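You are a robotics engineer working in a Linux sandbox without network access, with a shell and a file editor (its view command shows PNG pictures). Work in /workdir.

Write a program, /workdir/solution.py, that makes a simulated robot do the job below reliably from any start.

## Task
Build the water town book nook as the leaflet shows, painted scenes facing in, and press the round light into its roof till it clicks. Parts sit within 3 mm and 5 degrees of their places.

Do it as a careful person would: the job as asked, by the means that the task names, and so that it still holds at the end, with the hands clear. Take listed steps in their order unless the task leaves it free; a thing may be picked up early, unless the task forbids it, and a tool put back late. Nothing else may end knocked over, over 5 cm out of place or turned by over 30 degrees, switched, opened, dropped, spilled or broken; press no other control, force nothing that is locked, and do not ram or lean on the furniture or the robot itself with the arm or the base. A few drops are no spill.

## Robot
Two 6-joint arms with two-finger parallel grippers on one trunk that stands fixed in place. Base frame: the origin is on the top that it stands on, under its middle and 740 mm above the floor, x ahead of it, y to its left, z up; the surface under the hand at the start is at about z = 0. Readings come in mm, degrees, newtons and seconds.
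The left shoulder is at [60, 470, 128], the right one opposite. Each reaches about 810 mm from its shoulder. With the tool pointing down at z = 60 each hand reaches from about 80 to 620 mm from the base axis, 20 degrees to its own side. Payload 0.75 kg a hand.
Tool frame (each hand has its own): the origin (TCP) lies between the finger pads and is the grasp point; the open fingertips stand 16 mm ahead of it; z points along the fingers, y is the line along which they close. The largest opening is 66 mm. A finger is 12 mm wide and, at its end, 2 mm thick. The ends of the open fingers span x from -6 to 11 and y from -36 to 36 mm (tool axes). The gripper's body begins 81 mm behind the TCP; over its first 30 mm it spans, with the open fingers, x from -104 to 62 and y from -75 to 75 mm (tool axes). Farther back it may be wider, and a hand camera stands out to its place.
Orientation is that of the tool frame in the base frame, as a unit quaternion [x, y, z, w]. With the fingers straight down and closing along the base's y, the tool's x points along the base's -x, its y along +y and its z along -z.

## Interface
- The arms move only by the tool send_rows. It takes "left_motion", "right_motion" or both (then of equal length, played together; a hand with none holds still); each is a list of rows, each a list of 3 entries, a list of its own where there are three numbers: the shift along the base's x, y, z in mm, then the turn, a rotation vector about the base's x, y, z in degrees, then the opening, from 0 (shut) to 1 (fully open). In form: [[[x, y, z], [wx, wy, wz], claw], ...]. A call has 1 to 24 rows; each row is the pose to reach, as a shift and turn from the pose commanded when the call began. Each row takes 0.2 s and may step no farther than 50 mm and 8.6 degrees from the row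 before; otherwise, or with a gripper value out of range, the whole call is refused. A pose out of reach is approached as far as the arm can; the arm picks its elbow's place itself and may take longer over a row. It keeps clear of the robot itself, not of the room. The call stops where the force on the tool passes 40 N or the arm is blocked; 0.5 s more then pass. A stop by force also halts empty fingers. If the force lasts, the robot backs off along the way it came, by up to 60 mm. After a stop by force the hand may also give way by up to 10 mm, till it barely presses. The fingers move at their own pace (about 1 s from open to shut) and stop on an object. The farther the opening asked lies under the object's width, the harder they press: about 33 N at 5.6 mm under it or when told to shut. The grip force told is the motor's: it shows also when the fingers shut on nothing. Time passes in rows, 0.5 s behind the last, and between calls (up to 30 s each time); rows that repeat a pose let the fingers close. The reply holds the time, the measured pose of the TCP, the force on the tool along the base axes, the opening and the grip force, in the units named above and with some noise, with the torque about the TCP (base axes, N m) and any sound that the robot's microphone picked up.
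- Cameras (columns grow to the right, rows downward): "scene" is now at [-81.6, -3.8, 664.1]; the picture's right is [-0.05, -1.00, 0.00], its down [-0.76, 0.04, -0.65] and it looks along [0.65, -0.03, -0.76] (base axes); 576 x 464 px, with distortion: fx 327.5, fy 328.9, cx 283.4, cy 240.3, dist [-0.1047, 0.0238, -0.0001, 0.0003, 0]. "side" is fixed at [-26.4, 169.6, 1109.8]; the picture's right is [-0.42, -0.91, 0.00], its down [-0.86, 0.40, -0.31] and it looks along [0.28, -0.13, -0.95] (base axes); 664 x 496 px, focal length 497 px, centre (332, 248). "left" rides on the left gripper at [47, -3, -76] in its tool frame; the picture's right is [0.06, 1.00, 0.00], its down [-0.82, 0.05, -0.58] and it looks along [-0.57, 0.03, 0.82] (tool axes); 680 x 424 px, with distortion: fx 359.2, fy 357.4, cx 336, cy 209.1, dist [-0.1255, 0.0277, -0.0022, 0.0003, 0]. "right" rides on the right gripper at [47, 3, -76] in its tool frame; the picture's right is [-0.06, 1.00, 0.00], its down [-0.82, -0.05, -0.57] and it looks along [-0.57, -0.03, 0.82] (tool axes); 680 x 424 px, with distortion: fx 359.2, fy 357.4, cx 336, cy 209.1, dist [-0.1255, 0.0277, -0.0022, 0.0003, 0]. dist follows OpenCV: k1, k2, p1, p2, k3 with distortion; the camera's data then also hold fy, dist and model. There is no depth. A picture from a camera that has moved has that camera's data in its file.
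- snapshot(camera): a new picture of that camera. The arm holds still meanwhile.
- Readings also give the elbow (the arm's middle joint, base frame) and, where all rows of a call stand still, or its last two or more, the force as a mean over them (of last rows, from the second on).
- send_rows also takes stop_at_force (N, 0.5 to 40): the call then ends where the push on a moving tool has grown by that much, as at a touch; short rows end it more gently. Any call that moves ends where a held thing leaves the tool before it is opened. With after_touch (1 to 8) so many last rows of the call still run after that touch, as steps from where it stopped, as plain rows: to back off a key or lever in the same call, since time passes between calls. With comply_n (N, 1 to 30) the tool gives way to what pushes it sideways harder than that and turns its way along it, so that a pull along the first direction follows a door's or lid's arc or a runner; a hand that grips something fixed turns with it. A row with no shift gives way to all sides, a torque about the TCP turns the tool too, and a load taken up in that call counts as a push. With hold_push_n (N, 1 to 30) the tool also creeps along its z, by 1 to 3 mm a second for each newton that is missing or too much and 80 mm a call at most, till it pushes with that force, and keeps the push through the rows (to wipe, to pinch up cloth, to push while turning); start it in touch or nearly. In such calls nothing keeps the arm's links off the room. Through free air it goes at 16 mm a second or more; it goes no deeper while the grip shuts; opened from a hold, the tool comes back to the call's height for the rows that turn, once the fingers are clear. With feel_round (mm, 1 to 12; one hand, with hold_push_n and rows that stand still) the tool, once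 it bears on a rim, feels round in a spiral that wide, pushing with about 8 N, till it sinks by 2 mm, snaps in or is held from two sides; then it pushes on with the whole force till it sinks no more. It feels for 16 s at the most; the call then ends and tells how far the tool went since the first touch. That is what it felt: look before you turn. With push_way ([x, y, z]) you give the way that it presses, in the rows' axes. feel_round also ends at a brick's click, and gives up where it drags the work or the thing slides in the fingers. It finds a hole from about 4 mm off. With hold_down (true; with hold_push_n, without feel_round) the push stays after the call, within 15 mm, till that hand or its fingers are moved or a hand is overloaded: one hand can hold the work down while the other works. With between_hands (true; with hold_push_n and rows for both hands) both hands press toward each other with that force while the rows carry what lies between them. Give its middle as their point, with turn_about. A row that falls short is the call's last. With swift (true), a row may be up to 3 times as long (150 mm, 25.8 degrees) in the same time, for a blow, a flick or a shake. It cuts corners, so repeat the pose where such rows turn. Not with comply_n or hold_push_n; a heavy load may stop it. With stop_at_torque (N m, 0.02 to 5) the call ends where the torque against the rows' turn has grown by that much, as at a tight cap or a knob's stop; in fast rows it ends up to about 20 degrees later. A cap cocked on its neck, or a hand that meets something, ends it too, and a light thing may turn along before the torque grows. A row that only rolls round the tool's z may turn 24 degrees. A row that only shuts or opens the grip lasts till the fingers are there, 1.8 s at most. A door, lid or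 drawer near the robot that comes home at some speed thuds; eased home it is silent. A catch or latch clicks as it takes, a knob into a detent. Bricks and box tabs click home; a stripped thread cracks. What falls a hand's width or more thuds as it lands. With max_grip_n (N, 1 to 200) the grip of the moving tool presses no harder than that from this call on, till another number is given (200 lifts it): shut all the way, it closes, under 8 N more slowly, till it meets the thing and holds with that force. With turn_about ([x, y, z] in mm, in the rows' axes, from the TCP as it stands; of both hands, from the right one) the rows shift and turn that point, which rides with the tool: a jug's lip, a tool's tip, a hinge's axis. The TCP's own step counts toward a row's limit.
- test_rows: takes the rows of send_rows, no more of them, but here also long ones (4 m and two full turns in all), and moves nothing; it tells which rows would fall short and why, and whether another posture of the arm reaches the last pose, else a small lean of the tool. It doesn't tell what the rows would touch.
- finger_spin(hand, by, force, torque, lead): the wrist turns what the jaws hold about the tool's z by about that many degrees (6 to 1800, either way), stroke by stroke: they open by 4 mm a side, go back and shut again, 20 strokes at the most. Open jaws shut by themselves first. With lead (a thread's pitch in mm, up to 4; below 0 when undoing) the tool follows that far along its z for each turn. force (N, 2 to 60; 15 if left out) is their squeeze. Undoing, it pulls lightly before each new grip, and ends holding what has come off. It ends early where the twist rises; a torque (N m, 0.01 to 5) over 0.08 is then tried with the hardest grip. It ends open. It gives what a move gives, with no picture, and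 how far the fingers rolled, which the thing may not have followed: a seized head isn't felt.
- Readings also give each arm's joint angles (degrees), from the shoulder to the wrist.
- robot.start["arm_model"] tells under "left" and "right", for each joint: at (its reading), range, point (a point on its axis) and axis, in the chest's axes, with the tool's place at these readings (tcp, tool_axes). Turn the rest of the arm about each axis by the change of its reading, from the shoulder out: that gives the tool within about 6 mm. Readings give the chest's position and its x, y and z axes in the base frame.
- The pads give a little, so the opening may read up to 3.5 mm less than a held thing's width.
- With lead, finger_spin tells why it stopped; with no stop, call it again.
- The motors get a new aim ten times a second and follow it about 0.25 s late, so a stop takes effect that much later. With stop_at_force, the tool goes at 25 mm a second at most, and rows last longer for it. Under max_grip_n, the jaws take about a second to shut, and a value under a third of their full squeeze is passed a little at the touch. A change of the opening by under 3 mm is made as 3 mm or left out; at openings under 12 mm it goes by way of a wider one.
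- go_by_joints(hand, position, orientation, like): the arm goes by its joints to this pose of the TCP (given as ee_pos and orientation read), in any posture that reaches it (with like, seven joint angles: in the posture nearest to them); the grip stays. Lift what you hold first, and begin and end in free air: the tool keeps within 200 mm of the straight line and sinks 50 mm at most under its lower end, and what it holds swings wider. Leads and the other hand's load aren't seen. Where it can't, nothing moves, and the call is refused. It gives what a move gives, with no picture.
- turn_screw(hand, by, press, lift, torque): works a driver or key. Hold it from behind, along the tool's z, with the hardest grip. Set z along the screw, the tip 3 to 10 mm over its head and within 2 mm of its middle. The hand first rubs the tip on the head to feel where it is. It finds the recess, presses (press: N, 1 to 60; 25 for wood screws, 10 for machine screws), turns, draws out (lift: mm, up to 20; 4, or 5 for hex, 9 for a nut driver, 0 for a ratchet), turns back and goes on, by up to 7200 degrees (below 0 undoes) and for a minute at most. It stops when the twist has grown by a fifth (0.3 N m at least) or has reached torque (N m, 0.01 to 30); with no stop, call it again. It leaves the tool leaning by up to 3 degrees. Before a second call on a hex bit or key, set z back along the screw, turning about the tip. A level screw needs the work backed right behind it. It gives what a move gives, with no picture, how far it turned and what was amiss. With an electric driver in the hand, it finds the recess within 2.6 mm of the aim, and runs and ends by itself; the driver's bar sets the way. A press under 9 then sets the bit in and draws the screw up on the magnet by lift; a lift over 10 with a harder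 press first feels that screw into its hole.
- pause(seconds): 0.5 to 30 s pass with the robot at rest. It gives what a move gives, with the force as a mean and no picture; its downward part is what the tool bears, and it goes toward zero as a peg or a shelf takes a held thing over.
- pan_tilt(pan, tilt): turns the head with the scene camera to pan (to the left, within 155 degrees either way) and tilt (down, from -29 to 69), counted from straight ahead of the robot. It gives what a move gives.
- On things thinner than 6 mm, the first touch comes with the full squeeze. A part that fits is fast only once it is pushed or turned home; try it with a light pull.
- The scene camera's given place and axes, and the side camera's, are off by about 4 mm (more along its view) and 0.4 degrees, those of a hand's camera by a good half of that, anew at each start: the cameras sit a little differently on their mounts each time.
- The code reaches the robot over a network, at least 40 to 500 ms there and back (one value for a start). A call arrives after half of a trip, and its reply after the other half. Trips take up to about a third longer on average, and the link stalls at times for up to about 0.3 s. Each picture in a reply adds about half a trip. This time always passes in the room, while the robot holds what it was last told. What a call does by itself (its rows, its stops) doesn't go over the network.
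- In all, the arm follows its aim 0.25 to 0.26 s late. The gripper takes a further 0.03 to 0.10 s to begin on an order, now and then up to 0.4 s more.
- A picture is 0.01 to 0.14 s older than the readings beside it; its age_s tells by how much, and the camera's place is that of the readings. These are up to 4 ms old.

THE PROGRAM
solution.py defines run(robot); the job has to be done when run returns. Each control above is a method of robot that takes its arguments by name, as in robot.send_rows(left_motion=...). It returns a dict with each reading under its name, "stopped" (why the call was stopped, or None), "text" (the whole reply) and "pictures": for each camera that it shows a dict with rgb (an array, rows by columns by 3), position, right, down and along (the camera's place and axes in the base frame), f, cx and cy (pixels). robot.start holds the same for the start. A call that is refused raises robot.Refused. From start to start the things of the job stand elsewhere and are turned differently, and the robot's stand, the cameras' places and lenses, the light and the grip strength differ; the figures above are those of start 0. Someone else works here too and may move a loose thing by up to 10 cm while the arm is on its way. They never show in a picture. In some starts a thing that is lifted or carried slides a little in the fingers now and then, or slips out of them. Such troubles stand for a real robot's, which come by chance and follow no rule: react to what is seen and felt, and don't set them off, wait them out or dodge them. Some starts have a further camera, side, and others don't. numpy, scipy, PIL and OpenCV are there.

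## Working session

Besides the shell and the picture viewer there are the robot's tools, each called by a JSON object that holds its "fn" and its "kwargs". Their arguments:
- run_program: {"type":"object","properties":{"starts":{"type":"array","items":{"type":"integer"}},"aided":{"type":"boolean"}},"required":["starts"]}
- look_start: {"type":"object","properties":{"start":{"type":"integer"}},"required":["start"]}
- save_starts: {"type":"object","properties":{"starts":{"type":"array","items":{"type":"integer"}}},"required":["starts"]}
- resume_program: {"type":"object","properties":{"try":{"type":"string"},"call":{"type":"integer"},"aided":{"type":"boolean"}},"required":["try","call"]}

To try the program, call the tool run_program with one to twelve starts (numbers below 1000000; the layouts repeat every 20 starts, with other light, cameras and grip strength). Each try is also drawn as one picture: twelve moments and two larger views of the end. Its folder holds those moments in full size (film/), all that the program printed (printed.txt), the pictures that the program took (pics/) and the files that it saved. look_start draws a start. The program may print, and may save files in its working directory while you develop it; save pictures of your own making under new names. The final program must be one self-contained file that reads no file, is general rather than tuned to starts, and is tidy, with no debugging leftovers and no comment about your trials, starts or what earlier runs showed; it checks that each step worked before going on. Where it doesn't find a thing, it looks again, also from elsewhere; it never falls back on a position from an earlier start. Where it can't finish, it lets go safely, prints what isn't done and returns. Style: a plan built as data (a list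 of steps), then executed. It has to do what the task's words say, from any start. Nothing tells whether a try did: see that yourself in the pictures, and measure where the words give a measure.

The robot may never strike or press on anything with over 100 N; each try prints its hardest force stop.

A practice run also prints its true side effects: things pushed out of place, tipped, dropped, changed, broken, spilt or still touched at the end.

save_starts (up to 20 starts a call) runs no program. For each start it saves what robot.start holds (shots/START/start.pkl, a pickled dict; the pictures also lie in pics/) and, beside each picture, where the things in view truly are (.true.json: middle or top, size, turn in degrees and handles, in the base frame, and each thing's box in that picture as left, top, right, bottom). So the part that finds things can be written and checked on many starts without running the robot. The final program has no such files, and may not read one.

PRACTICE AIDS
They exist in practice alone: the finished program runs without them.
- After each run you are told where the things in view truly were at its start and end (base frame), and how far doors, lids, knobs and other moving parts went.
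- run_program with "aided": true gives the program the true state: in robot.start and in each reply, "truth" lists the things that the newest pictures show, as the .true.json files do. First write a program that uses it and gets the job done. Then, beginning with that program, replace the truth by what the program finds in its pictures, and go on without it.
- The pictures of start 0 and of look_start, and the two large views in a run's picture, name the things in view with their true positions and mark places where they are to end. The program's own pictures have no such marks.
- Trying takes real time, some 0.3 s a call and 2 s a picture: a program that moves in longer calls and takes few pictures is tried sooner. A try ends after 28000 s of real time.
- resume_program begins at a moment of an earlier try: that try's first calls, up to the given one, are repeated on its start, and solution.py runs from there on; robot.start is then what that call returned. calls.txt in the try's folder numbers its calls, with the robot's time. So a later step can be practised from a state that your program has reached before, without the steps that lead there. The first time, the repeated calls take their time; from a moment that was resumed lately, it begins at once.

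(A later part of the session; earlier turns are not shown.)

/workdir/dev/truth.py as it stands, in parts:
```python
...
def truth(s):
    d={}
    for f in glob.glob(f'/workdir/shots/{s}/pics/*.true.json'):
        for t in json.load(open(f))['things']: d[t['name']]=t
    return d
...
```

```bash
cd /workdir && cat src/h_arm.py src/j_skills.py
```

```text
# ------------------------------------------------------------------ the arms

SHOULDERS = {"left": np.array([60.0, 470, 128]), "right": np.array([60.0, -470, 128])}
MOUNTS = {"left": nudge([46.6, -3, -76, *np.radians([-28.11, -26.45, 83.65])]),
          "right": nudge([46.6, 3, -76, *np.radians([-26.85, -28.52, 90.22])])}
FRICTION = np.array([0.27, 0.42, 0.40, 0.13, 0.10, 0.31]) * DEG  # how far each joint trails its aim
DROOP = np.array([0, 0.135, 0.13, 0.6, 0.3, 0]) * DEG  # for each N m of the arm's own weight


def weight_on_joints(joints):
    """About the torque (N m) with which the arm's own weight turns each joint."""
    upper, fore, link, tool = chain(np.zeros(3), joints)
    elbow, wrist = fore[..., :3, 3], link[..., :3, 3]
    hand = 0.009 * 100 * tool[..., :3, 2]
    lower = hand + 0.013 * (wrist - elbow)
    whole = lower + 0.021 * elbow
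    return np.stack([(np.cross(moment, -UP) * axis).sum(-1) for moment, axis in (
        (0 * hand, UP), (whole, upper[..., :3, 1]), (lower, fore[..., :3, 1]),
        (hand, fore[..., :3, 2]), (hand, link[..., :3, 1]), (0 * hand, UP))], -1)


class Calibration:
    """How an arm truly stands for given readings, learnt from what its camera sees.

    The values are the joints' offsets, the shoulder's shift, the camera's slip on its mount,
    and how far the joints give under weight.
    """
    DOUBT = np.r_[np.array([1, 0.6, 0.6, 2.2, 2.2, 2.2]) * DEG, 8, 6, 1.2, 2, 2, 2.5,
                  np.array([0.3, 0.3, 0.3, 0.05, 0.08, 0.4]) * DEG]
    NOISE = np.diag(np.r_[np.full(3, 0.5), np.full(3, 0.12 * DEG)] ** 2)

    def __init__(self, hand):
        self.hand = hand
        self.values, self.spread = np.zeros(len(self.DOUBT)), np.diag(self.DOUBT**2)
        self.seen, self.mount_seen = [], None

    def offsets(self, read, values=None):
        values = self.values if values is None else values
        return values[:6] + weight_on_joints(read) * values[[15, 15, 16, 17, 17, 17]]

    def shoulder(self, values=None):
        return SHOULDERS[self.hand] + (self.values if values is None else values)[6:9]

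    def mount(self, values=None):
        return MOUNTS[self.hand] @ nudge((self.values if values is None else values)[9:15])

    def camera(self, read, values=None):
        return chain(self.shoulder(values), read + self.offsets(read, values))[3] @ self.mount(values)

    def misses(self, read, cameras):
        """How the cameras lie off those that the values give, and how that changes with each value."""
        def miss(values):
            off = np.linalg.inv(cameras) @ self.camera(read, values)
            return np.c_[off[:, :3, 3], Rotation.from_matrix(off[:, :3, :3]).as_rotvec()]

        here, steps = miss(self.values), 0.01 * self.DOUBT
        return here, np.stack([miss(self.values + step) - here for step in np.diag(steps)], -1) / steps

    def doubt(self, reads):
        """How far the camera may be off, for each of some readings."""
        slopes = self.misses(reads, self.camera(reads))[1]
        return slopes @ self.spread @ slopes.swapaxes(1, 2) + self.NOISE

    def learn(self, read=None, camera=None):
        """Takes in a camera pose that was found at these readings."""
        if camera is not None:
            self.seen.append((read, camera.pose, np.linalg.inv(camera.spread + self.NOISE)))
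        for _ in range(3):
            normal, pull = np.diag(self.DOUBT**-2), -self.values / self.DOUBT**2
            if self.mount_seen is not None:
                slip, firmness = self.mount_seen
                normal[9:15, 9:15] += firmness
                pull[9:15] += firmness @ (slip - self.values[9:15])
            if self.seen:
                reads, cameras, firmness = map(np.array, zip(*self.seen))
                misses, slopes = self.misses(reads, cameras)
                firmness /= 1 + np.einsum("ni,nij,nj->n", misses, firmness, misses)[:, None, None] / 25
                normal += np.einsum("nia,nij,njb->ab", slopes, firmness, slopes)
                pull -= np.einsum("nia,nij,nj->a", slopes, firmness, misses)
            self.spread = np.linalg.inv(normal)
            self.values = self.values + self.spread @ pull


class Arm:
    """One arm. Joint angles and poses are the true ones, unless they are called read or aimed."""

    def __init__(self, robot, hand, room):
        self.robot, self.hand, self.room = robot, hand, room
        self.calibration = Calibration(hand)
        self.local = np.zeros(6)  # what the last look showed the calibration to lack here
        self.trim = np.zeros(6)  # what the last moves showed the aim to lack
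        self.way = np.zeros(6)  # the way that each joint last went
        self.claw, self.load, self.hold = 1.0, None, None
        self.take_in(robot.start)
        self.aim = chain(SHOULDERS[hand], self.read)[3]
        room.arms[hand] = self

    # What the arm is like

    @property
    def other(self):
        return self.room.arms[OTHER[self.hand]]

    @property
    def shoulder(self):
        return self.calibration.shoulder()

    @property
    def joints(self):
        return self.read + self.calibration.offsets(self.read) + self.local

    @property
    def pose(self):
        return self.tool(self.joints)

    def tool(self, joints):
        return chain(self.shoulder, joints)[3]

    def solve(self, tools):
        return solve_joints(self.shoulder, tools)

    def body(self):
        """(shape, pose) of the arm's links and of what it holds."""
        upper, fore, _, tool = chain(self.shoulder, self.joints)
        body = [(UPPER_ARM_SHAPE, upper), (FOREARM_SHAPE, fore), (PALM, tool),
                (finger_shape(round(self.opening)), tool)]
        return body + ([(self.load.shape, tool @ self.hold)] if self.load else [])

    def balls(self, opening=None):
        if opening is not None:
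            return hand_balls(round(opening))
        balls = hand_balls(round(self.opening))
        return np.vstack([balls, load_balls(self.load.shape, self.hold)]) if self.load else balls

    def lowest(self, joints):
        balls = self.balls()
        return (carry(self.tool(joints), balls)[..., 2] - balls[:, 3]).min(1)

    def clearance(self, joints, obstacles, opening=None, care=30):
        """The room left in each posture. With an opening given, for the bare hand opened so far."""
        _, fore, _, tool = chain(self.shoulder, joints)
        balls = self.balls(opening)
        centres = np.concatenate([carry(tool, balls), carry(fore, FOREARM_BALLS)], axis=1)
        room = clearance(obstacles, centres, np.r_[balls[:, 3], FOREARM_BALLS[:, 3]], care)
        outer = carry(np.linalg.inv(fore) @ tool, PALM_BALLS[:-3])
        outer[..., 2] = np.maximum(outer[..., 2] - FOREARM + 20, 0)
        folded = (np.linalg.norm(outer, axis=-1) - PALM_BALLS[:-3, 3]).min(1) < 36
        return np.where(folded, -1, room)

    # Readings

    def take_in(self, reply):
        reading = frame(Rotation.from_quat(reply[f"{self.hand}_orientation"]).as_matrix(),
                        reply[f"{self.hand}_ee_pos"])
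        self.read = solve_joints(SHOULDERS[self.hand], reading)
        self.angles = reply[f"{self.hand}_joint angles"]
        self.opening = reply[f"{self.hand}_gripper_width"]
        self.force = np.array(reply[f"{self.hand}_wrist_force"])

    def stands_at(self, tool):
        """Takes in where a look has shown the tool to be."""
        change = self.solve(tool) - self.joints
        if np.abs(change).max() < 8 * DEG:
            self.local = self.local + change

    # Moving

    def aimed(self, joints, way):
        """The joint angles to aim at, so that soft joints going that way come to rest at these."""
        read = joints - self.calibration.offsets(joints) - self.local
        return read - DROOP * weight_on_joints(read) + FRICTION * way + self.trim

    def send(self, aims, **options):
        """Plays a row of aimed joint angles. Returns the last reply."""
        poses = list(chain(SHOULDERS[self.hand], np.array(aims))[3])
        rows, last = [], self.aim
        for pose in poses:
            mm, degrees = gap(last, pose)
            count = int(max(mm / 46, degrees / 8)) + 1
            rows += [blend(last, pose, (k + 1) / count) for k in range(count)]
            last = pose
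        for first in range(0, len(rows), 24):
            some = rows[first:first + 24]
            motion = [[(pose[:3, 3] - self.aim[:3, 3]).tolist(),
                       Rotation.from_matrix(pose[:3, :3] @ self.aim[:3, :3].T).as_rotvec(degrees=True).tolist(),
                       self.claw] for pose in some]
            reply = self.robot.send_rows(**{f"{self.hand}_motion": motion}, **options)
            for arm in self.room.arms.values():
                arm.take_in(reply)
            self.aim = some[-1]
            if reply["stopped"]:
                self.aim = chain(SHOULDERS[self.hand], self.aimed(self.joints, 0))[3]
                raise Stopped(f"the {self.hand} arm stopped: {reply['stopped']}")
        return reply

    def restart(self):
        """Gives the arm a whole new aim where it stands, so that the aim is known again."""
        self.aim = chain(SHOULDERS[self.hand], self.aimed(self.joints, 0))[3]
        reply = self.robot.go_by_joints(hand=self.hand, position=self.aim[:3, 3].tolist(), like=self.angles,
                                        orientation=Rotation.from_matrix(self.aim[:3, :3]).as_quat().tolist())
        self.take_in(reply)

    def follow(self, path, rest=2):
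        """Moves through a row of postures, the first of which is where the arm stands."""
        aims = []
        for before, joints in zip(path, path[1:]):
            self.way = np.clip(self.way + (joints - before) / (0.05 * DEG), -1, 1)
            aims.append(self.aimed(joints, self.way))
        return self.send(aims + aims[-1:] * rest)

    def margin(self):
        """The room to keep on the way: more while the arm is not yet calibrated."""
        return 20 + 22 / (1 + len(self.calibration.seen) ** 2)

    def travel(self, goal):
        """Goes to a posture by a free route."""
        corners = route(self, goal, self.margin())
        if corners is None:
            raise Trouble(f"the {self.hand} arm finds no free way")
        self.take_route(corners)

    def take_route(self, corners):
        path = [corners[0]]
        for start, end in zip(corners, corners[1:]):
            (mm, degrees), swing = gap(*self.tool(np.array([start, end]))), np.abs(end - start).max() / DEG
            count = int(max(mm / 36, degrees / 6.5, swing / 6.5, np.linalg.norm((end - start) * LEVERS) / 60)) + 2
            share = np.linspace(0, 1, count + 1)[1:, None]
            path += list(start + (share - 0.1 * np.sin(2 * np.pi * share)) * (end - start))
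        self.follow(np.array(path), rest=3)

    def line(self, start, end, step=8):
        """Joint angles along the straight line between two poses of the tool."""
        mm, degrees = gap(start, end)
        shares = np.linspace(0, 1, int(max(mm / step, 4 * degrees / step)) + 2)
        return self.solve(np.array([frame(blend(start, end, share)[:3, :3],
                                          start[:3, 3] + share * (end - start)[:3, 3]) for share in shares]))

    def glide(self, goal, step=12, rest=2):
        """Moves the tool straight to a pose, by a step a row."""
        path = self.line(self.pose, goal, step)
        if joint_room(path).min() < -4 or np.abs(np.diff(path, axis=0)).max() > 40 * DEG:
            raise Trouble(f"the {self.hand} arm cannot go straight there")
        return self.follow(path, rest)

    def open_to(self, width):
        self.claw = float(np.clip(width / FULL_OPENING, 0, 1))
        self.send([solve_joints(SHOULDERS[self.hand], self.aim)] * 3)




# ------------------------------------------------------------------ getting to know the robot and the table

PARKED = {"left": np.array([-8, -30, 105, 0, 80, 0]) * DEG, "right": np.array([8, -30, 105, 0, 80, 0]) * DEG}


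def viewpoints(arm, target, distances, elevations, margin, count=2500, obstacles=None):
    """Free postures in which the arm's camera sees a point between its open fingers."""
    low, high = zip((-180, 180), elevations, (-180, 180), (-14, 2), distances)
    about, elevation, roll, aside, distance = RNG.uniform(low, high, (count, 5)).T
    rays = spin("z", about * DEG) @ spin("y", (90 + elevation) * DEG) @ spin("z", roll * DEG)
    cameras = np.tile(np.eye(4), (count, 1, 1))
    cameras[:, :3, :3] = rays @ spin("x", aside * DEG)
    cameras[:, :3, 3] = target - distance[:, None] * rays[..., 2]
    joints = arm.solve(cameras @ inv(arm.calibration.mount()))
    joints = joints[(joint_room(joints) > 6) & (np.abs(joints[:, 3]) < 100 * DEG)][:250]
    obstacles = arm.room.obstacles(arm) if obstacles is None else obstacles
    return joints[arm.clearance(joints, obstacles, care=margin + 1) > margin]


def effort(start, ends):
    return np.linalg.norm((ends - start) * LEVERS, axis=-1)


class Scout:
    """Moves the cameras about, to calibrate the arms and to find things."""

    def __init__(self, robot):
        self.robot, self.room = robot, Room()
        self.arms = [Arm(robot, hand, self.room) for hand in HANDS]
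        self.eyes = Eyes(robot, self.room)
        self.plinth = self.room.plinth

    def park(self, arm):
        if effort(arm.joints, PARKED[arm.hand]) > 60:
            arm.travel(PARKED[arm.hand])

    def go_to_one(self, arm, postures, costs):
        """Goes to the cheapest posture that has a free route."""
        for k in np.argsort(costs)[:4]:
            corners = route(arm, postures[k], arm.margin())
            if corners is not None:
                return arm.take_route(corners)
        raise Trouble(f"the {arm.hand} arm finds no place to look from")

    def find_plinth(self):
        for pan, tilt in ((0, 52), (20, 56), (-20, 56), (0, 40)):
            self.robot.pan_tilt(pan=pan, tilt=tilt)
            view = self.eyes.take("scene")
            match, pose = self.eyes.search(self.plinth, [view])
            if match > 0.15:
                self.plinth.pose = shift(*pose[:2, 3], PLINTH_TOP) @ turn("z", heading(pose))
                self.eyes.balance(view)
                return view
        raise Trouble("the plinth is not to be seen")

    def calibrate(self, arm, count, distances):
        """Looks at the plinth from the postures that teach the most."""
        views = []
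        for _ in range(2 * count):
            postures = viewpoints(arm, self.plinth.pose[:3, 3], distances, (40, 85), arm.margin() + 5)
            gain = np.linalg.slogdet(arm.calibration.doubt(postures))[1]
            self.go_to_one(arm, postures, effort(arm.joints, postures) / 350 - gain)
            view = self.eyes.take(arm.hand)
            if self.eyes.orient(view):
                self.eyes.balance(view)
                arm.calibration.learn(view.read, view.camera)
                views.append(view)
                if len(views) == count:
                    return views
        raise Trouble(f"the {arm.hand} camera does not find the plinth")

    def look_over(self, arm, target):
        postures = viewpoints(arm, target, (280, 400), (55, 90), arm.margin() + 5)
        self.go_to_one(arm, postures, effort(arm.joints, postures))
        return self.eyes.take(arm.hand)
```

```bash
cd /workdir && cat src/i_eyes.py dev/build.py dev/rec.py dev/e1.py dev/lib.py dev/names.py dev/t2.py
```

```text
# ------------------------------------------------------------------ looking

PAVING = np.array([(x, y, 0) for x in (-62, -25, -12, 20, 32, 66) for y in (-40, 40)], float)
CELL = 4
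SURE = 0.53  # the share of a part's edges that have to show for it to count as found


def probes(shape, pose):
    """Points in a shape that stands at this pose, and points close around it, on a few levels."""
    corners = apply(pose, shape.corners)
    low, high = corners.min(0), corners.max(0)
    points = RNG.uniform(low - 14, high + 14, (20000, 3))
    points[:, 2] = RNG.choice(np.linspace(low[2], high[2], 13)[1::2].round(), len(points))
    outside = shape.depths(apply(inv(pose), points)).min(1)
    return points[outside < -0.5][:160], points[(outside > 5) & (outside < 14)][:160]


class View:
    """A picture, the pose of its camera, and the robot's body as it stood then."""

    def __init__(self, room, name, picture, camera):
        self.room, self.name, self.picture, self.camera = room, name, picture, camera
        self.arm = room.arms.get(name)
        self.body = [(FOOT, [shift(*shoulder)], 0) for shoulder in SHOULDERS.values()]
        for arm in room.arms.values():
            if arm is self.arm:
                self.read, self.opening = arm.read, round(arm.opening)
                self.body += [(shape, [camera, inv(camera.pose) @ pose], 1.5) for shape, pose in arm.body()[3:]]
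            else:
                self.body += [(shape, [pose], 4) for shape, pose in arm.body()]
        self.paints = {}

    def screens(self, without):
        ground = (self.room.board, self.room.plinth.shape)
        things = [(shape, [pose], 0 if shape in ground else 1) for shape, pose in self.room.things()]
        return [screen for screen in things + self.body if screen[0] is not without]

    def sight(self, shape, links):
        return Sight(self.picture, [self.camera], shape, links, self.screens(shape))

    def pixels(self, points):
        return self.picture.pixels(apply(inv(self.camera.pose), points))

    def scale(self, point):
        """Pixels to a millimetre at this point."""
        return self.picture.focal / np.linalg.norm(point - self.camera.pose[:3, 3])

    def over_table(self):
        """At half size: which pixels have the table behind them."""
        (width, height), centre = self.picture.size, self.picture.centre
        rays = np.dstack(np.meshgrid(np.arange(0, width, 2) - centre[0], np.arange(0, height, 2) - centre[1],
                                     self.picture.focal)) @ self.camera.pose[:3, :3].T
        ground = self.camera.pose[:2, 3] - rays[..., :2] * self.camera.pose[2, 3] / np.minimum(rays[..., 2:], -1)
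        low, high = np.transpose(TABLE)
        return self.picture.valid[::2, ::2] & ((ground > low - 20) & (ground < high + 20)).all(-1)

    def likeness(self, paint):
        if paint not in self.paints:
            self.paints[paint] = likeness(self.picture.colours[::2, ::2], np.array(PAINT[paint])).astype(np.float32)
        return self.paints[paint]

    def painted(self, part):
        """At half size: where the picture shows a part's paints, and where it shows anything new on the table."""
        free = self.over_table.astype(np.float32)
        for shape, links, _ in self.screens(part.shape):
            pose = inv(self.camera.pose) @ links_of(links)[0]
            for corners in shape.solids * (shape is not self.room.board):
                corners = apply(pose, corners)
                if corners[:, 2].mean() > 5:
                    outline = np.clip(self.picture.pixels(corners) / 2, -3000, 3000).round().astype(np.int32)
                    cv2.fillConvexPoly(free, cv2.convexHull(outline), 0)
        like = np.max([self.likeness(paint) for paint in part.keys], axis=0) ** 4
        plain = np.maximum(self.likeness("table"), self.likeness("board")) ** 4
        return np.dstack([free * like / (like + plain + 0.004), free])


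class Eyes:
    """Takes pictures and finds the parts in them."""

    def __init__(self, robot, room):
        self.robot, self.room = robot, room
        self.gains = {}

    def take(self, name):
        data = self.robot.snapshot(camera=name)["pictures"][name]
        gain = self.gains.get(name, np.full(3, 170 / max(np.percentile(data["rgb"], 95), 1)))
        picture, arm = Picture(data, gain), self.room.arms.get(name)
        if arm is None:
            return View(self.room, name, picture, Unknown(picture.read, 4, 0.4))
        camera = Unknown(arm.pose @ arm.calibration.mount(), spread=arm.calibration.doubt(arm.read[None])[0])
        return View(self.room, name, picture, camera)

    def balance(self, view):
        """Sets a camera's colours by the plinth's paving."""
        seen = look_up(view.picture.rgb, view.pixels(apply(self.room.plinth.pose, PAVING))[None])[0]
        lit = np.median(seen[np.argsort(seen.sum(1))[4:]], axis=0)
        self.gains[view.name] = np.array([179, 180, 174]) / np.maximum(lit, 20)
        view.picture.balance(self.gains[view.name])
        view.paints.clear()

    def orient(self, view):
        """Finds the camera's pose by the plinth. Tells whether that worked."""
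        plinth, camera, focal = self.room.plinth, view.camera, view.picture.focal
        sight = view.sight(plinth.shape, [plinth.pose])
        doubt = np.sqrt(np.diag(camera.doubt))
        span = view.scale(plinth.pose[:3, 3]) * doubt[:2].max() + focal * doubt[3:5].max()
        if span > 8:
            right, down = slide(sight, int(2.5 * span), 3)[1] / focal
            camera.pose = camera.pose @ nudge([0, 0, 0, down, -right, 0])
        fit([sight], [camera], (18, 10, 6, 3, 3) if span > 4 else (8, 3, 3))
        return sight.match > 0.55 and sight.length > 300

    def guesses(self, part, views):
        """Poses on the table in which a part would fill its paints in all the views, likeliest first."""
        grid = np.stack(np.meshgrid(np.arange(*TABLE[0], CELL), np.arange(*TABLE[1], CELL), [0.0]), -1)[:, :, 0]
        grid[..., 2] = self.room.floor(grid)
        maps, rim = [view.painted(part) for view in views], int(part.shape.radius / CELL) + 5

        @functools.cache
        def layer(height):
            points = (grid + height * UP).astype(np.float32)
            shown, seen = sum(look_up(image, view.pixels(points) / 2)
                              for view, image in zip(views, maps)).transpose(2, 0, 1)
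            return np.pad((shown + 0.15) / (seen + 0.6), rim, "edge")

        def filled(points):
            cells = np.rint(points[:, :2] / CELL).astype(int) + rim
            return sum(layer(z)[y:y + grid.shape[0], x:x + grid.shape[1]]
                       for (x, y), z in zip(cells, points[:, 2])) / len(points)

        found = []
        for rest in part.rests:
            rest = shift(*-apply(rest, (part.sign or part.shape).middle) * (1, 1, 0)) @ rest
            rest = shift(z=-apply(rest, part.shape.corners)[:, 2].min()) @ rest
            inner, outer = probes(part.sign or part.shape, rest)
            period = 360 / len(part.turns) if abs(rest[2, 2]) > 0.9 else 360
            abouts = np.arange(0, period, 6 if part.shape.radius > 80 else 15)
            scores = np.array([filled(apply(turn("z", about), inner)) - filled(apply(turn("z", about), outer))
                               for about in abouts])
            peaks = np.argwhere(scores == maximum_filter(scores, (5, 11, 11), mode=("wrap", "nearest", "nearest")))
            for k, row, column in peaks[np.argsort(-scores[tuple(peaks.T)])[:12]]:
                found.append((scores[k, row, column], shift(*grid[row, column]) @ turn("z", abouts[k]) @ rest))
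        return sorted(found, key=lambda guess: -guess[0])

    def measure(self, part, pose, views, mm=(6, 6, 2), degrees=(4, 4, 8), reaches=(10, 5, 3)):
        """Fits a part to some views, whose cameras may give a little: (match, length, middle, sights)."""
        middle = apply(pose, part.shape.middle)
        unknown = Unknown(shift(*middle), mm, degrees)
        sights = [view.sight(part.shape, [unknown, shift(*-middle) @ pose]) for view in views]
        sights = [sight for sight in sights if len(sight.edges(40)) > 8]
        for sight in sights:
            camera = sight.camera[0]
            sight.camera = [Unknown(camera.pose, spread=camera.spread)]
        fit(sights, [unknown] + [sight.camera[0] for sight in sights], reaches)
        length = sum(sight.length for sight in sights)
        match = sum(sight.match * sight.length for sight in sights) / (length + 30)
        return match, unknown.pose @ shift(*-middle) @ pose, sights

    def search(self, part, views):
        """The pose on the table that best explains the views, and how well: (match, pose)."""
        large = part.shape.radius > 80
        doubts = ((15, 15, 0.3), (0.3, 0.3, 6), (26, 12, 6, 3)) if large else ((6, 6, 3), (6, 6, 8), (12, 6, 3))

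        def tried(pose):
            match, pose, sights = self.measure(part, pose, views, *doubts)
            return sum((sight.match - 0.35) * sight.length for sight in sights), match, pose

        guesses, found = self.guesses(part, views), []
        for score, guess in guesses[:10]:
            if found and score < 0.9 * guesses[0][0] and max(match for _, match, _ in found) > SURE:
                break
            found.append(tried(guess))
        _, _, pose = max(found, key=lambda one: one[0])
        if large:
            variants = [shift(y=share * part.shape.half[1]) for share in (-0.6, -0.3, 0.3, 0.6)] + [turn("z", 180)]
            found += [tried(pose @ variant) for variant in variants]
        return max(found, key=lambda one: one[0])[1:]
import sys,glob
def source(files=None):
    return ''.join(open(f).read() for f in sorted(glob.glob('/workdir/src/*.py'))).rstrip('\n')+'\n'
if __name__=='__main__':
    s=source()
    for f in sys.argv[1:]: s+='\n\n'+open('/workdir/dev/'+f+'.py').read()
    open('/workdir/solution.py','w').write(s); compile(s,'solution.py','exec'); print(len(s.split('\n')),'lines')
import pickle, time, traceback
np.set_printoptions(suppress=True, linewidth=200, precision=2)
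class Recorder:
    def __init__(s, robot):
        s._r = robot; s.Refused = robot.Refused; s.start = robot.start; s.log = [('start', {}, s._pack(robot.start), {})]; s.note = {}; s.clock = 0
    def _pack(s, rep):
        rep = dict(rep)
        rep['pictures'] = {k: dict(v, rgb=cv2.imencode('.png', v['rgb'])[1]) for k, v in rep.get('pictures', {}).items()}
        return rep
    def __getattr__(s, name):
        def call(**kw):
            try: rep = getattr(s._r, name)(**kw)
            except s.Refused as e:
                s.log.append((name, kw, {'refused': str(e)}, {})); print('REFUSED', name, e); raise
            s.clock = rep.get('clock', s.clock)
            s.log.append((name, kw, s._pack(rep), {h: a.aim.copy() for h, a in s.note.items()}))
            return rep
        return call
def recorded(job):
    def run(robot):
        if type(robot).__name__ == 'Replay': return job(robot)
        rec = Recorder(robot); t = time.process_time()
        try: job(rec)
        except Exception: print(traceback.format_exc()[-1500:])
        finally: pickle.dump(rec.log, open('log.pkl', 'wb')); print('calls', len(rec.log), 'clock', rec.clock, 'cpu', round(time.process_time() - t))
    return run
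@recorded
def run(robot):
    s = Scout(robot); global S; S = s; robot.note = s.room.arms
    for arm in s.arms:
        arm.restart(); print(arm.hand, (solve_joints(SHOULDERS[arm.hand], arm.aim) - arm.read) / DEG)
        s.park(arm)
    s.views = [s.find_plinth()]; print(s.plinth.pose[:3, 3], heading(s.plinth.pose))
    for arm in s.arms:
        s.views += s.calibrate(arm, 6, (260, 400))
        c = arm.calibration; print(arm.hand, c.values[:6] / DEG, c.values[6:12], c.values[12:] / DEG)
        side = np.sign(arm.shoulder[1])
        for target in ((520, 200 * side, 0), (230, 200 * side, 0), (300, 440 * side, 0), (540, 440 * side, 0)):
            try: s.views.append(s.look_over(arm, np.array(target)))
            except Trouble as e: print(target, e)
        s.park(arm)
import sys,pickle,time,glob,json,os; sys.path.insert(0,'/workdir/dev')
import build; exec(build.source())
from truth import truth
from sheet import sheet
np.set_printoptions(suppress=True,linewidth=200,precision=2)
exec(open('/workdir/dev/names.py').read())
def overlay(view,sights,gamma=.7,z=1):
    p=view.picture; im=np.ascontiguousarray((255*np.clip(p.rgb/255.,0,1)**gamma).astype(np.uint8)[:,:,::-1])
    if z!=1: im=cv2.resize(im,None,fx=z,fy=z,interpolation=cv2.INTER_CUBIC)
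    for s in sights:
        e=s.edges(1500)
        if not len(e): continue
        o,st=e.evidence(p,3); good=(st*np.exp(-.5*o**2)).max(1)
        for u,g in zip((e.pixels+.5)*z-.5,good): cv2.circle(im,(int(round(u[0])),int(round(u[1]))),0 if z<3 else 1,(0,255,0) if g>.25 else (255,0,255),-1)
    return im
def closeup(sights,box=360,gamma=.7,pad=12,dots=True):
    p=sights[0].picture; im=np.ascontiguousarray((255*np.clip(p.rgb/255.,0,1)**gamma).astype(np.uint8)[:,:,::-1])
    E=[s.edges(1500) for s in sights]
    px=p.pixels(apply(inv(links_of(sights[0].camera)[0])@links_of(sights[0].links)[0],sights[0].shape.corners)); px=np.clip(px,0,p.size)
    lo,hi=px.min(0)-pad,px.max(0)+pad; z=box/(hi-lo).max(); c=(lo+hi)/2
    f=-1 if links_of(sights[0].camera)[0][2,1]>0 else 1
    M=np.array([[f*z,0,box/2-f*z*c[0]],[0,f*z,box/2-f*z*c[1]]])
    out=cv2.warpAffine(im,M,(box,box),flags=cv2.INTER_CUBIC)
    for e in E:
        if not len(e) or not dots: continue
        o,s=e.evidence(p,3); good=(s*np.exp(-.5*o**2)).max(1)
        for u,g in zip(e.pixels@M[:,:2].T+M[:,2],good): cv2.circle(out,(int(round(u[0])),int(round(u[1]))),1 if z>2.5 else 0,(0,255,0) if g>.25 else (255,0,255),-1)
    return out
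def load(run):
    L=pickle.load(open(f'/workdir/runs/{run}/log.pkl','rb'))
    for e in L:
        for v in e[2].get('pictures',{}).values(): v['rgb']=cv2.imdecode(v['rgb'],1)
    return L
class EndOfLog(BaseException): pass
class Replay:
    replaying=True
    class Refused(Exception): pass
    def __init__(s,run,stop=10**9): s.log=load(run); s.start=s.log[0][2]; s.k=0; s.stop=stop; s.clock=0; s.note={}; s.warned=False
    def __getattr__(s,name):
        def call(**kw):
            s.k+=1
            if s.k>=min(len(s.log),s.stop): raise EndOfLog(f'end {s.k} {name}')
            n,kw0,rep,_=s.log[s.k]
            if n!=name: raise EndOfLog(f'diverged at {s.k}: {name} vs {n}')
            if n=='send_rows' and not s.warned:
                for k in kw0:
                    if k.endswith('motion') and (k not in kw or len(kw[k])!=len(kw0[k]) or np.abs(np.array(kw[k][-1][0])-kw0[k][-1][0]).max()>.5): print('(motion differs at',s.k,')'); s.warned=True
            if 'refused' in rep: raise s.Refused(rep['refused'])
            s.clock=rep.get('clock',s.clock); return rep
        return call
def reading(rep,h): return frame(Rotation.from_quat(rep[h+'_orientation']).as_matrix(),rep[h+'_ee_pos'])
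class Feed:
    """hands out one logged reply"""
    def __init__(s,start): s.start=start
    def snapshot(s,camera): return s.rep
def survey_views(run,learn=True):
    """rebuilds the views of a survey log without moving: (scout, views, truth)"""
    L=load(run); rob=Feed(L[0][2]); s=Scout(rob); V=[]; T={t['name']:t for e in L[::-1] for t in e[2].get('truth',[])}
    for n,kw,rep,_ in L[1:]:
        if 'left_ee_pos' in rep:
            for a in s.arms: a.take_in(rep)
        if n=='snapshot':
            rob.rep=rep; v=s.eyes.take(kw['camera']); V.append(v); v.ok=False
            if v.arm is None:
                m,pose=s.eyes.search(s.plinth,[v]); v.m=m
                if m>.15: s.plinth.pose=shift(*pose[:2,3],PLINTH_TOP)@turn('z',heading(pose)); s.eyes.balance(v)
            elif learn:
                v.prior=v.camera.pose.copy()
                if len(v.arm.calibration.seen)<6 and s.eyes.orient(v): s.eyes.balance(v); v.arm.calibration.learn(v.read,v.camera); v.ok=True
                else: v.camera.pose=v.prior; v.camera.spread=v.camera.doubt
    return s,V,T

def true_pose(s,part,T):
    """rough true pose in the scout's frame (upright parts only)"""
    t=T[NAMES[part.name]]; off=s.plinth.pose@inv(shift(*T['nook plinth']['centre'][:2],31))
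    return off@shift(*t['centre'])@turn('z',t['yaw']+(180 if 'wall' in part.name else 90))@shift(*-part.shape.middle)
def to_truth(s,T): return shift(*T['nook plinth']['centre'][:2],31)@inv(s.plinth.pose)
NAMES={'plinth':'nook plinth','leaflet':'book nook leaflet','tree':'willow tree','pagoda':'red pagoda','bridge':'arched bridge','boat':'canal boat','lamp':'lamp post','sky':'night sky panel','green wall':'green side wall','red wall':'red side wall','gate':'moon gate panel','beam':'lantern beam','roof':'nook roof','light':'round light'}
def miss_of(part,pose,t):
    """centre error (mm), tilt (found, true), yaw error"""
    d=apply(pose,part.shape.middle)-t['centre']; tilt=np.arccos(np.clip(pose[2,2],-1,1))/DEG
    yaw=np.arctan2(pose[1,0],pose[0,0])/DEG-t['yaw']-(180 if 'wall' in part.name else 90); per=360/len(part.turns)
    return d.round(1),round(tilt),t['tilt'],round((yaw+per/2)%per-per/2)
exec(open('/workdir/dev/lib.py').read())
ims=[]; labels=[]
for run in sys.argv[1:]:
    s,V,T=survey_views(run); print('\n'+run,end='')
    for n in ('roof','sky','green wall','red wall','gate','leaflet','tree','pagoda','bridge','beam','light','lamp','boat'):
        t=time.time(); p=s.room.parts[n]; m,pose=s.eyes.search(p,V)
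        if pose is None: print(n,'none'); continue
        m2,pose,S=s.eyes.measure(p,pose,V,(3,3,2),(3,3,5),(5,3))
        d=miss_of(p,to_truth(s,T)@pose,T[NAMES[n]]); bad=np.abs(d[0]).max()>3 or abs(d[1]-d[2])>5 or (abs(d[3])>5 and n not in('tree','light'))
        if not bad: print('  ',n[:6],round(m,2),end='')
        else: print('\n BAD',n,round(m,2),round(m2,2),*miss_of(p,to_truth(s,T)@pose,T[NAMES[n]]),round(time.time()-t,1),len(S))
        if m>.52: p.pose=pose
        if S: ims.append(closeup([max(S,key=lambda x:x.length)],250)); labels.append(n)
sheet(ims,7,'/workdir/v/a.png',labels)
```

View /workdir/start0/pics/000_scene.png

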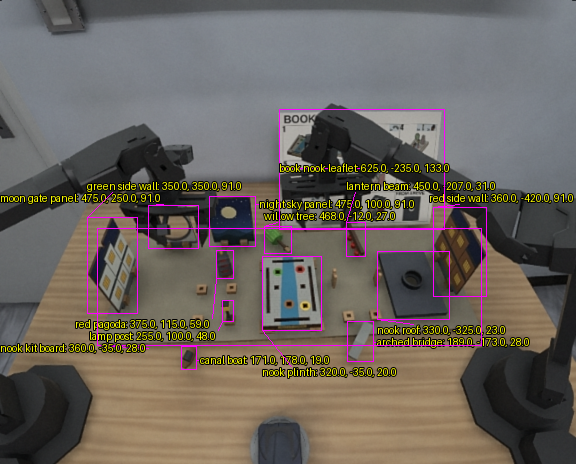

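```bash
cd /workdir && cat dev/truth.py dev/sheet.py && python dev/truth.py | head -60; ls runs; cat shots/0/pics/*scene*.true.json | head -c 2500
```

```text
import json,glob
def truth(s):
    d={}
    for f in glob.glob(f'/workdir/shots/{s}/pics/*.true.json'):
        for t in json.load(open(f))['things']: d[t['name']]=t
    return d
if __name__=='__main__':
    T=[truth(s) for s in range(20)]
    names=[]
    for t in T:
        for n in t:
            if n not in names: names.append(n)
    for n in names:
        print(n)
        for s,t in enumerate(T):
            if n in t:
                x=t[n]; print('  ',s,x['centre'],x['size'],x['yaw'],x['tilt'],x['foot_top_z'], {k:v for k,v in x.items() if k not in ('name','centre','size','yaw','tilt','foot_top_z','box')})
import sys,pickle,cv2,numpy as np
def snaps(run):
    L=pickle.load(open(f'/workdir/runs/{run}/log.pkl','rb'))
    return [e for e in L if e[0]=='snap']
def sheet(ims,cols,out,labels=None):
    ims=[np.ascontiguousarray(i) for i in ims]
    h=max(i.shape[0] for i in ims); w=max(i.shape[1] for i in ims)
    rows=(len(ims)+cols-1)//cols
    S=np.zeros((rows*h,cols*w,3),np.uint8)
    for k,i in enumerate(ims):
        if labels: cv2.putText(i,str(labels[k]),(4,16),0,0.5,(0,255,255),1)
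        S[k//cols*h:k//cols*h+i.shape[0],k%cols*w:k%cols*w+i.shape[1]]=i
    cv2.imwrite(out,S)
if __name__=='__main__':
    S=snaps(sys.argv[1]); idx=[int(a) for a in sys.argv[3:]]
    sheet([S[i][3]['pictures'][S[i][1]]['rgb'][::-1,::-1,::-1] for i in idx],int(sys.argv[2]),'/workdir/v/a.png',[f'{i} {S[i][2]}' for i in idx])
red pagoda
   0 [375.0, 115.0, 59.0] [34.0, 34.0, 100.0] -77.0 0 [9.0, 109.0] {}
   1 [392.0, 271.0, 59.0] [34.0, 34.0, 100.0] -80.0 0 [9.0, 109.0] {}
   2 [425.0, 85.0, 59.0] [34.0, 34.0, 100.0] 135.0 0 [9.0, 109.0] {}
   3 [408.0, 68.0, 59.0] [34.0, 34.0, 100.0] 61.0 0 [9.0, 109.0] {}
   4 [300.0, 402.0, 59.0] [34.0, 34.0, 100.0] -81.0 0 [9.0, 109.0] {}
   5 [408.0, 114.0, 59.0] [34.0, 34.0, 100.0] 1.0 0 [9.0, 109.0] {}
   6 [408.0, 188.0, 59.0] [34.0, 34.0, 100.0] -96.0 0 [9.0, 109.0] {}
   7 [302.0, 291.0, 59.0] [34.0, 34.0, 100.0] 51.0 0 [9.0, 109.0] {}
   8 [368.0, 129.0, 59.0] [34.0, 34.0, 100.0] -70.0 0 [9.0, 109.0] {}
   9 [468.0, -85.0, 59.0] [34.0, 34.0, 100.0] 132.0 0 [9.0, 109.0] {}
   10 [427.0, 71.0, 59.0] [34.0, 34.0, 100.0] 24.0 0 [9.0, 109.0] {}
   11 [398.0, 160.0, 59.0] [34.0, 34.0, 100.0] 136.0 0 [9.0, 109.0] {}
   12 [444.0, -42.0, 59.0] [34.0, 34.0, 100.0] -161.0 0 [9.0, 109.0] {}
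   13 [324.0, 132.0, 59.0] [34.0, 34.0, 100.0] -25.0 0 [9.0, 109.0] {}
   14 [303.0, 91.0, 59.0] [34.0, 34.0, 100.0] 28.0 0 [9.0, 109.0] {}
   15 [518.0, 245.0, 50.0] [34.0, 34.0, 100.0] -148.0 0 [0.0, 100.0] {}
   16 [518.0, 267.0, 50.0] [34.0, 34.0, 100.0] -126.0 0 [0.0, 100.0] {}
   17 [312.0, 59.0, 59.0] [34.0, 34.0, 100.0] -176.0 0 [9.0, 109.0] {}
   18 [484.0, -19.0, 59.0] [34.0, 34.0, 100.0] -20.0 0 [9.0, 109.0] {}
   19 [399.0, 95.0, 59.0] [34.0, 34.0, 100.0] 70.0 0 [9.0, 109.0] {}
willow tree
   0 [468.0, -12.0, 27.0] [36.0, 36.0, 96.0] 126.0 91 [5.0, 50.0] {}
   1 [613.0, 444.0, 18.0] [36.0, 36.0, 96.0] 24.0 91 [-7.0, 44.0] {}
   2 [440.0, -68.0, 27.0] [36.0, 36.0, 96.0] -10.0 91 [2.0, 53.0] {}
   3 [368.0, 255.0, 27.0] [36.0, 36.0, 96.0] 36.0 91 [8.0, 46.0] {}
   4 [605.0, 204.0, 18.0] [36.0, 36.0, 96.0] 175.0 91 [-5.0, 42.0] {}
   5 [360.0, 282.0, 27.0] [36.0, 36.0, 96.0] 46.0 91 [8.0, 46.0] {}
   6 [365.0, 300.0, 27.0] [36.0, 36.0, 96.0] 28.0 91 [8.0, 46.0] {}
   7 [390.0, 216.0, 27.0] [36.0, 36.0, 96.0] 95.0 91 [8.0, 46.0] {}
   8 [398.0, 266.0, 27.0] [36.0, 36.0, 96.0] -167.0 91 [4.0, 51.0] {}
   9 [623.0, 199.0, 18.0] [36.0, 36.0, 96.0] -177.0 91 [-8.0, 44.0] {}
   10 [333.0, 213.0, 27.0] [36.0, 36.0, 96.0] 146.0 91 [5.0, 50.0] {}
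   11 [481.0, 344.0, 27.0] [36.0, 36.0, 96.0] -130.0 91 [8.0, 46.0] {}
   12 [359.0, 136.0, 28.0] [36.0, 36.0, 96.0] 36.0 92 [8.0, 48.0] {}
   13 [365.0, 212.0, 27.0] [36.0, 36.0, 96.0] 94.0 91 [8.0, 46.0] {}
   14 [462.0, -11.0, 27.0] [36.0, 36.0, 96.0] -42.0 91 [3.0, 52.0] {}
   15 [409.0, 205.0, 27.0] [36.0, 36.0, 96.0] 57.0 91 [8.0, 46.0] {}
   16 [355.0, 313.0, 27.0] [36.0, 36.0, 96.0] 95.0 91 [8.0, 46.0] {}
   17 [424.0, 81.0, 27.0] [36.0, 36.0, 96.0] -160.0 91 [8.0, 46.0] {}
   18 [334.0, 125.0, 27.0] [36.0, 36.0, 96.0] -124.0 91 [5.0, 48.0] {}
   19 [399.0, 162.0, 27.0] [36.0, 36.0, 96.0] -78.0 91 [8.0, 46.0] {}
lamp post
   0 [255.0, 100.0, 48.0] [15.0, 15.0, 78.0] -90.0 0 [9.0, 87.0] {}
   1 [255.0, 100.0, 48.0] [15.0, 15.0, 78.0] -90.0 0 [9.0, 87.0] {}
   2 [255.0, 100.0, 48.0] [15.0, 15.0, 78.0] -90.0 0 [9.0, 87.0] {}
   3 [255.0, 100.0, 48.0] [15.0, 15.0, 78.0] -90.0 0 [9.0, 87.0] {}
   4 [255.0, 200.0, 48.0] [15.0, 15.0, 78.0] -90.0 0 [9.0, 87.0] {}
   5 [255.0, 100.0, 48.0] [15.0, 15.0, 78.0] -90.0 0 [9.0, 87.0] {}
   6 [255.0, 100.0, 48.0] [15.0, 15.0, 78.0] -90.0 0 [9.0, 87.0] {}
   7 [255.0, 100.0, 48.0] [15.0, 15.0, 78.0] -90.0 0 [9.0, 87.0] {}
   8 [255.0, 150.0, 48.0] [15.0, 15.0, 78.0] -90.0 0 [9.0, 87.0] {}
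   9 [255.0, 50.0, 48.0] [15.0, 15.0, 78.0] -90.0 0 [9.0, 87.0] {}
   10 [255.0, 100.0, 48.0] [15.0, 15.0, 78.0] -90.0 0 [9.0, 87.0] {}
   11 [255.0, 100.0, 48.0] [15.0, 15.0, 78.0] -90.0 0 [9.0, 87.0] {}
   12 [255.0, 100.0, 48.0] [15.0, 15.0, 78.0] -90.0 0 [9.0, 87.0] {}
   13 [255.0, 100.0, 48.0] [15.0, 15.0, 78.0] -90.0 0 [9.0, 87.0] {}
   14 [255.0, 100.0, 48.0] [15.0, 15.0, 78.0] -90.0 0 [9.0, 87.0] {}
   15 [255.0, 100.0, 48.0] [15.0, 15.0, 78.0] -90.0 0 [9.0, 87.0] {}
   16 [255.0, 200.0, 48.0] [15.0, 15.0, 78.0] -90.0 0 [9.0, 87.0] {}
002_start0
003_start0
004_start0
004_start1
004_start3
005_start0
005_start1
006_start0
006_start1
007_start0
007_start1
007_start2
007_start3
007_start4
007_start5
{"time_s": 0.0, "things": [{"name": "red pagoda", "centre": [375.0, 115.0, 59.0], "size": [34.0, 34.0, 100.0], "yaw": -77.0, "tilt": 0, "foot_top_z": [9.0, 109.0], "box": [216, 250, 233, 278]}, {"name": "willow tree", "centre": [468.0, -12.0, 27.0], "size": [36.0, 36.0, 96.0], "yaw": 126.0, "tilt": 91, "foot_top_z": [5.0, 50.0], "box": [264, 226, 291, 253]}, {"name": "lamp post", "centre": [255.0, 100.0, 48.0], "size": [15.0, 15.0, 78.0], "yaw": -90.0, "tilt": 0, "foot_top_z": [9.0, 87.0], "box": [222, 300, 233, 321]}, {"name": "canal boat", "centre": [171.0, 178.0, 19.0], "size": [18.0, 44.0, 37.0], "yaw": -112.0, "tilt": 0, "foot_top_z": [0.0, 37.0], "box": [181, 346, 196, 369]}, {"name": "arched bridge", "centre": [189.0, -173.0, 28.0], "size": [80.0, 20.0, 46.0], "yaw": -34.0, "tilt": 9, "foot_top_z": [-1.0, 56.0], "box": [347, 321, 373, 361]}, {"name": "night sky panel", "centre": [475.0, 100.0, 91.0], "size": [105.0, 5.0, 164.0], "yaw": -90.0, "tilt": 0, "foot_top_z": [9.0, 173.0], "box": [209, 196, 255, 246]}, {"name": "moon gate panel", "centre": [475.0, 250.0,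 91.0], "size": [105.0, 5.0, 164.0], "yaw": -90.0, "tilt": 0, "foot_top_z": [9.0, 173.0], "box": [148, 205, 198, 248]}, {"name": "green side wall", "centre": [350.0, 350.0, 91.0], "size": [5.0, 150.0, 164.0], "yaw": -90.0, "tilt": 0, "foot_top_z": [9.0, 173.0], "box": [87, 217, 137, 313]}, {"name": "red side wall", "centre": [360.0, -420.0, 91.0], "size": [5.0, 150.0, 164.0], "yaw": 90.0, "tilt": 0, "foot_top_z": [9.0, 173.0], "box": [433, 207, 486, 296]}, {"name": "lantern beam", "centre": [450.0, -207.0, 31.0], "size": [105.0, 15.0, 44.0], "yaw": 10.0, "tilt": 0, "foot_top_z": [9.0, 53.0], "box": [346, 222, 365, 256]}, {"name": "nook roof", "centre": [330.0, -325.0, 23.0], "size": [119.0, 175.0, 28.0], "yaw": -90.0, "tilt": 0, "foot_top_z": [9.0, 37.0], "box": [377, 251, 449, 319]}, {"name": "round light", "centre": [355.0, 397.0, 19.0], "size": [40.0, 40.0, 26.0], "yaw": -25.0, "tilt": 21, "foot_top_z": [-3.0, 41.0]}, {"name": "nook plinth", "centre": [320.0, -35.0, 20.0], "size": [124.0, 180.0, 22.0], "yaw": -90.0, "tilt": 0, "foot_top_z": [9.0, 31.0], "box": [262, 256, 321, 330]}, {"name": "nook kit board", "centre": [360.0, -35.0, 28.0], "size": [840.0, 300.0, 56.0], "yaw": -90.0, "tilt": 0, "foot_top_z": [0.0, 56.0], "box": [97, 228, 481, 345]}, {"name": "book nook leaflet", "centre": [625.0, -235.0, 133.0], "size": [420.0, 193.0, 265.0], "yaw": -90.0, "tilt": 0, "foot_top_z": [0.0, 26Traceback (most recent call last):
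  File "/workdir/dev/truth.py", line 17, in <module>
    x=t[n]; print('  ',s,x['centre'],x['size'],x['yaw'],x['tilt'],x['foot_top_z'], {k:v for k,v in x.items() if k not in ('name','centre','size','yaw','tilt','foot_top_z','box')})
            ~~~~~^^^^^^^^^^^^^^^^^^^^^^^^^^^^^^^^^^^^^^^^^^^^^^^^^^^^^^^^^^^^^^^^^^^^^^^^^^^^^^^^^^^^^^^^^^^^^^^^^^^^^^^^^^^^^^^^^^^^^^^^^^^^^^^^^^^^^^^^^^^^^^^^^^^^^^^^^^^^^^^^^^
BrokenPipeError: [Errno 32] Broken pipe
```

```bash
cd /workdir && cat > dev/tt.py <<'E'
import sys; sys.path.insert(0,'/workdir/dev')
from truth import truth
N=['nook plinth','willow tree','red pagoda','arched bridge','canal boat','lantern beam','nook roof','round light','book nook leaflet']
print(N)
for s in range(20):
    T=truth(s); print(s,' | '.join('%d %d %d y%d t%d'%(*T[n]['centre'],T[n]['yaw'],T[n]['tilt']) if n in T else '-' for n in N[1:]),'| pl',T['nook plinth']['centre'][1])
for n in ['night sky panel','moon gate panel','green side wall','red side wall','lamp post']:
    print(n,set((T[n]['centre'][0],T[n]['centre'][1]-T['nook plinth']['centre'][1],T[n]['yaw']) for T in map(truth,range(20)) if n in T))
E
python dev/tt.py
```

```text
['nook plinth', 'willow tree', 'red pagoda', 'arched bridge', 'canal boat', 'lantern beam', 'nook roof', 'round light', 'book nook leaflet']
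0 468 -12 27 y126 t91 | 375 115 59 y-77 t0 | 189 -173 28 y-34 t9 | 171 178 19 y-112 t0 | 450 -207 31 y10 t0 | 330 -325 23 y-90 t0 | 355 397 19 y-25 t21 | 625 -235 133 y-90 t0 | pl -35.0
1 613 444 18 y24 t91 | 392 271 59 y-80 t0 | 227 -195 28 y-174 t9 | 200 322 19 y-156 t0 | 463 -193 31 y-145 t0 | 330 -325 23 y-90 t0 | 319 294 22 y174 t0 | 625 -235 133 y-90 t0 | pl -35.0
2 440 -68 27 y-10 t91 | 425 85 59 y135 t0 | 206 -211 28 y-102 t9 | 144 -139 19 y-116 t0 | 478 -176 31 y-109 t0 | 330 -325 23 y-90 t0 | 429 271 22 y-111 t0 | 625 -235 133 y-90 t0 | pl -35.0
3 368 255 27 y36 t91 | 408 68 59 y61 t0 | 287 -195 32 y-105 t0 | 164 79 19 y176 t0 | 451 -225 31 y-88 t0 | 330 -325 23 y-90 t0 | 394 183 22 y-70 t0 | 625 -235 133 y-90 t0 | pl -35.0
4 605 204 18 y175 t91 | 300 402 59 y-81 t0 | 223 -94 28 y-175 t9 | 264 303 28 y-109 t0 | 361 -364 22 y3 t0 | 393 -191 23 y-61 t0 | 412 396 22 y170 t0 | 625 -135 133 y-90 t0 | pl 65.0
5 360 282 27 y46 t91 | 408 114 59 y1 t0 | 219 -213 28 y21 t9 | 102 96 19 y99 t0 | 392 -178 31 y-105 t0 | 330 -325 23 y-90 t0 | 359 205 22 y172 t0 | 625 -235 133 y-90 t0 | pl -35.0
6 365 300 27 y28 t91 | 408 188 59 y-96 t0 | 202 -193 23 y85 t0 | 202 211 19 y-117 t0 | 357 -477 22 y-153 t0 | 330 -325 23 y-90 t0 | 506 340 22 y5 t0 | 626 -240 133 y-89 t0 | pl -35.0
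7 390 216 27 y95 t91 | 302 291 59 y51 t0 | 184 -224 28 y-180 t9 | 85 80 19 y-68 t0 | 323 -371 31 y-157 t0 | 440 -201 23 y1 t0 | 293 174 22 y108 t0 | 625 -235 133 y-90 t0 | pl -35.0
8 398 266 27 y-167 t91 | 368 129 59 y-70 t0 | 203 -182 28 y-7 t9 | 203 345 19 y-180 t0 | 340 -460 22 y-30 t0 | 330 -275 23 y-90 t0 | 321 285 22 y-36 t0 | 625 -185 133 y-90 t0 | pl 15.0
9 623 199 18 y-177 t91 | 468 -85 59 y132 t0 | 176 -234 23 y63 t0 | 241 145 28 y61 t0 | 382 -281 31 y-13 t0 | 330 -375 23 y-90 t0 | 412 90 22 y-99 t0 | 625 -285 133 y-90 t0 | pl -85.0
10 333 213 27 y146 t91 | 427 71 59 y24 t0 | 176 -182 23 y-156 t0 | 157 79 19 y-25 t0 | 412 -169 31 y-102 t0 | 330 -325 23 y-90 t0 | 423 252 22 y140 t0 | 625 -235 133 y-90 t0 | pl -35.0
11 481 344 27 y-130 t91 | 398 160 59 y136 t0 | 170 -153 23 y23 t0 | 233 264 28 y135 t0 | 406 -179 31 y111 t0 | 330 -325 23 y-90 t0 | 424 278 22 y81 t0 | 625 -235 133 y-90 t0 | pl -35.0
12 359 136 28 y36 t92 | 444 -42 59 y-161 t0 | 183 -288 23 y120 t0 | 148 -97 19 y103 t0 | 374 -225 31 y6 t0 | 356 -328 23 y-84 t0 | 467 371 22 y20 t0 | 625 -235 133 y-90 t0 | pl -35.0
13 365 212 27 y94 t91 | 324 132 59 y-25 t0 | 280 -157 32 y-175 t0 | 236 317 28 y117 t0 | 481 -336 31 y-109 t0 | 330 -325 23 y-90 t0 | 304 297 22 y82 t0 | 624 -249 133 y-90 t0 | pl -35.0
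14 462 -11 27 y-42 t91 | 303 91 59 y28 t0 | 206 -180 28 y-177 t9 | 115 -58 19 y-106 t0 | 444 -195 31 y-53 t0 | 363 -329 23 y83 t0 | 414 67 22 y16 t0 | 625 -235 133 y-90 t0 | pl -35.0
15 409 205 27 y57 t91 | 518 245 50 y-148 t0 | 216 -159 28 y-119 t9 | 183 198 19 y48 t0 | 494 -218 31 y77 t0 | 330 -325 23 y-90 t0 | 324 271 22 y-108 t0 | 625 -235 133 y-90 t0 | pl -35.0
16 355 313 27 y95 t91 | 518 267 50 y-126 t0 | 219 -100 32 y74 t0 | 189 251 9 y-21 t90 | 342 -373 22 y2 t0 | 330 -225 23 y-90 t0 | 388 221 22 y158 t0 | 625 -132 133 y-90 t0 | pl 65.0
17 424 81 27 y-160 t91 | 312 59 59 y-176 t0 | 231 -177 32 y95 t0 | 241 223 28 y97 t0 | 489 -213 31 y74 t0 | 330 -325 23 y-90 t0 | 326 293 22 y40 t0 | 625 -235 133 y-90 t0 | pl -35.0
18 334 125 27 y-124 t91 | 484 -19 59 y-20 t0 | 171 -165 23 y-73 t0 | 256 401 10 y-69 t101 | 371 -176 31 y70 t0 | 330 -325 23 y-90 t0 | 370 269 22 y105 t0 | 625 -235 133 y-90 t0 | pl -35.0
19 399 162 27 y-78 t91 | 399 95 59 y70 t0 | 286 -151 32 y75 t0 | 227 206 28 y-141 t0 | 442 -131 31 y-177 t0 | 330 -325 23 y-90 t0 | 477 393 20 y-151 t27 | 625 -235 133 y-90 t0 | pl -35.0
night sky panel {(475.0, 135.0, -90.0)}
moon gate panel {(475.0, 285.0, -90.0)}
green side wall {(350.0, 385.0, -90.0)}
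red side wall {(360.0, -385.0, 90.0)}
lamp post {(255.0, 135.0, -90.0)}
```

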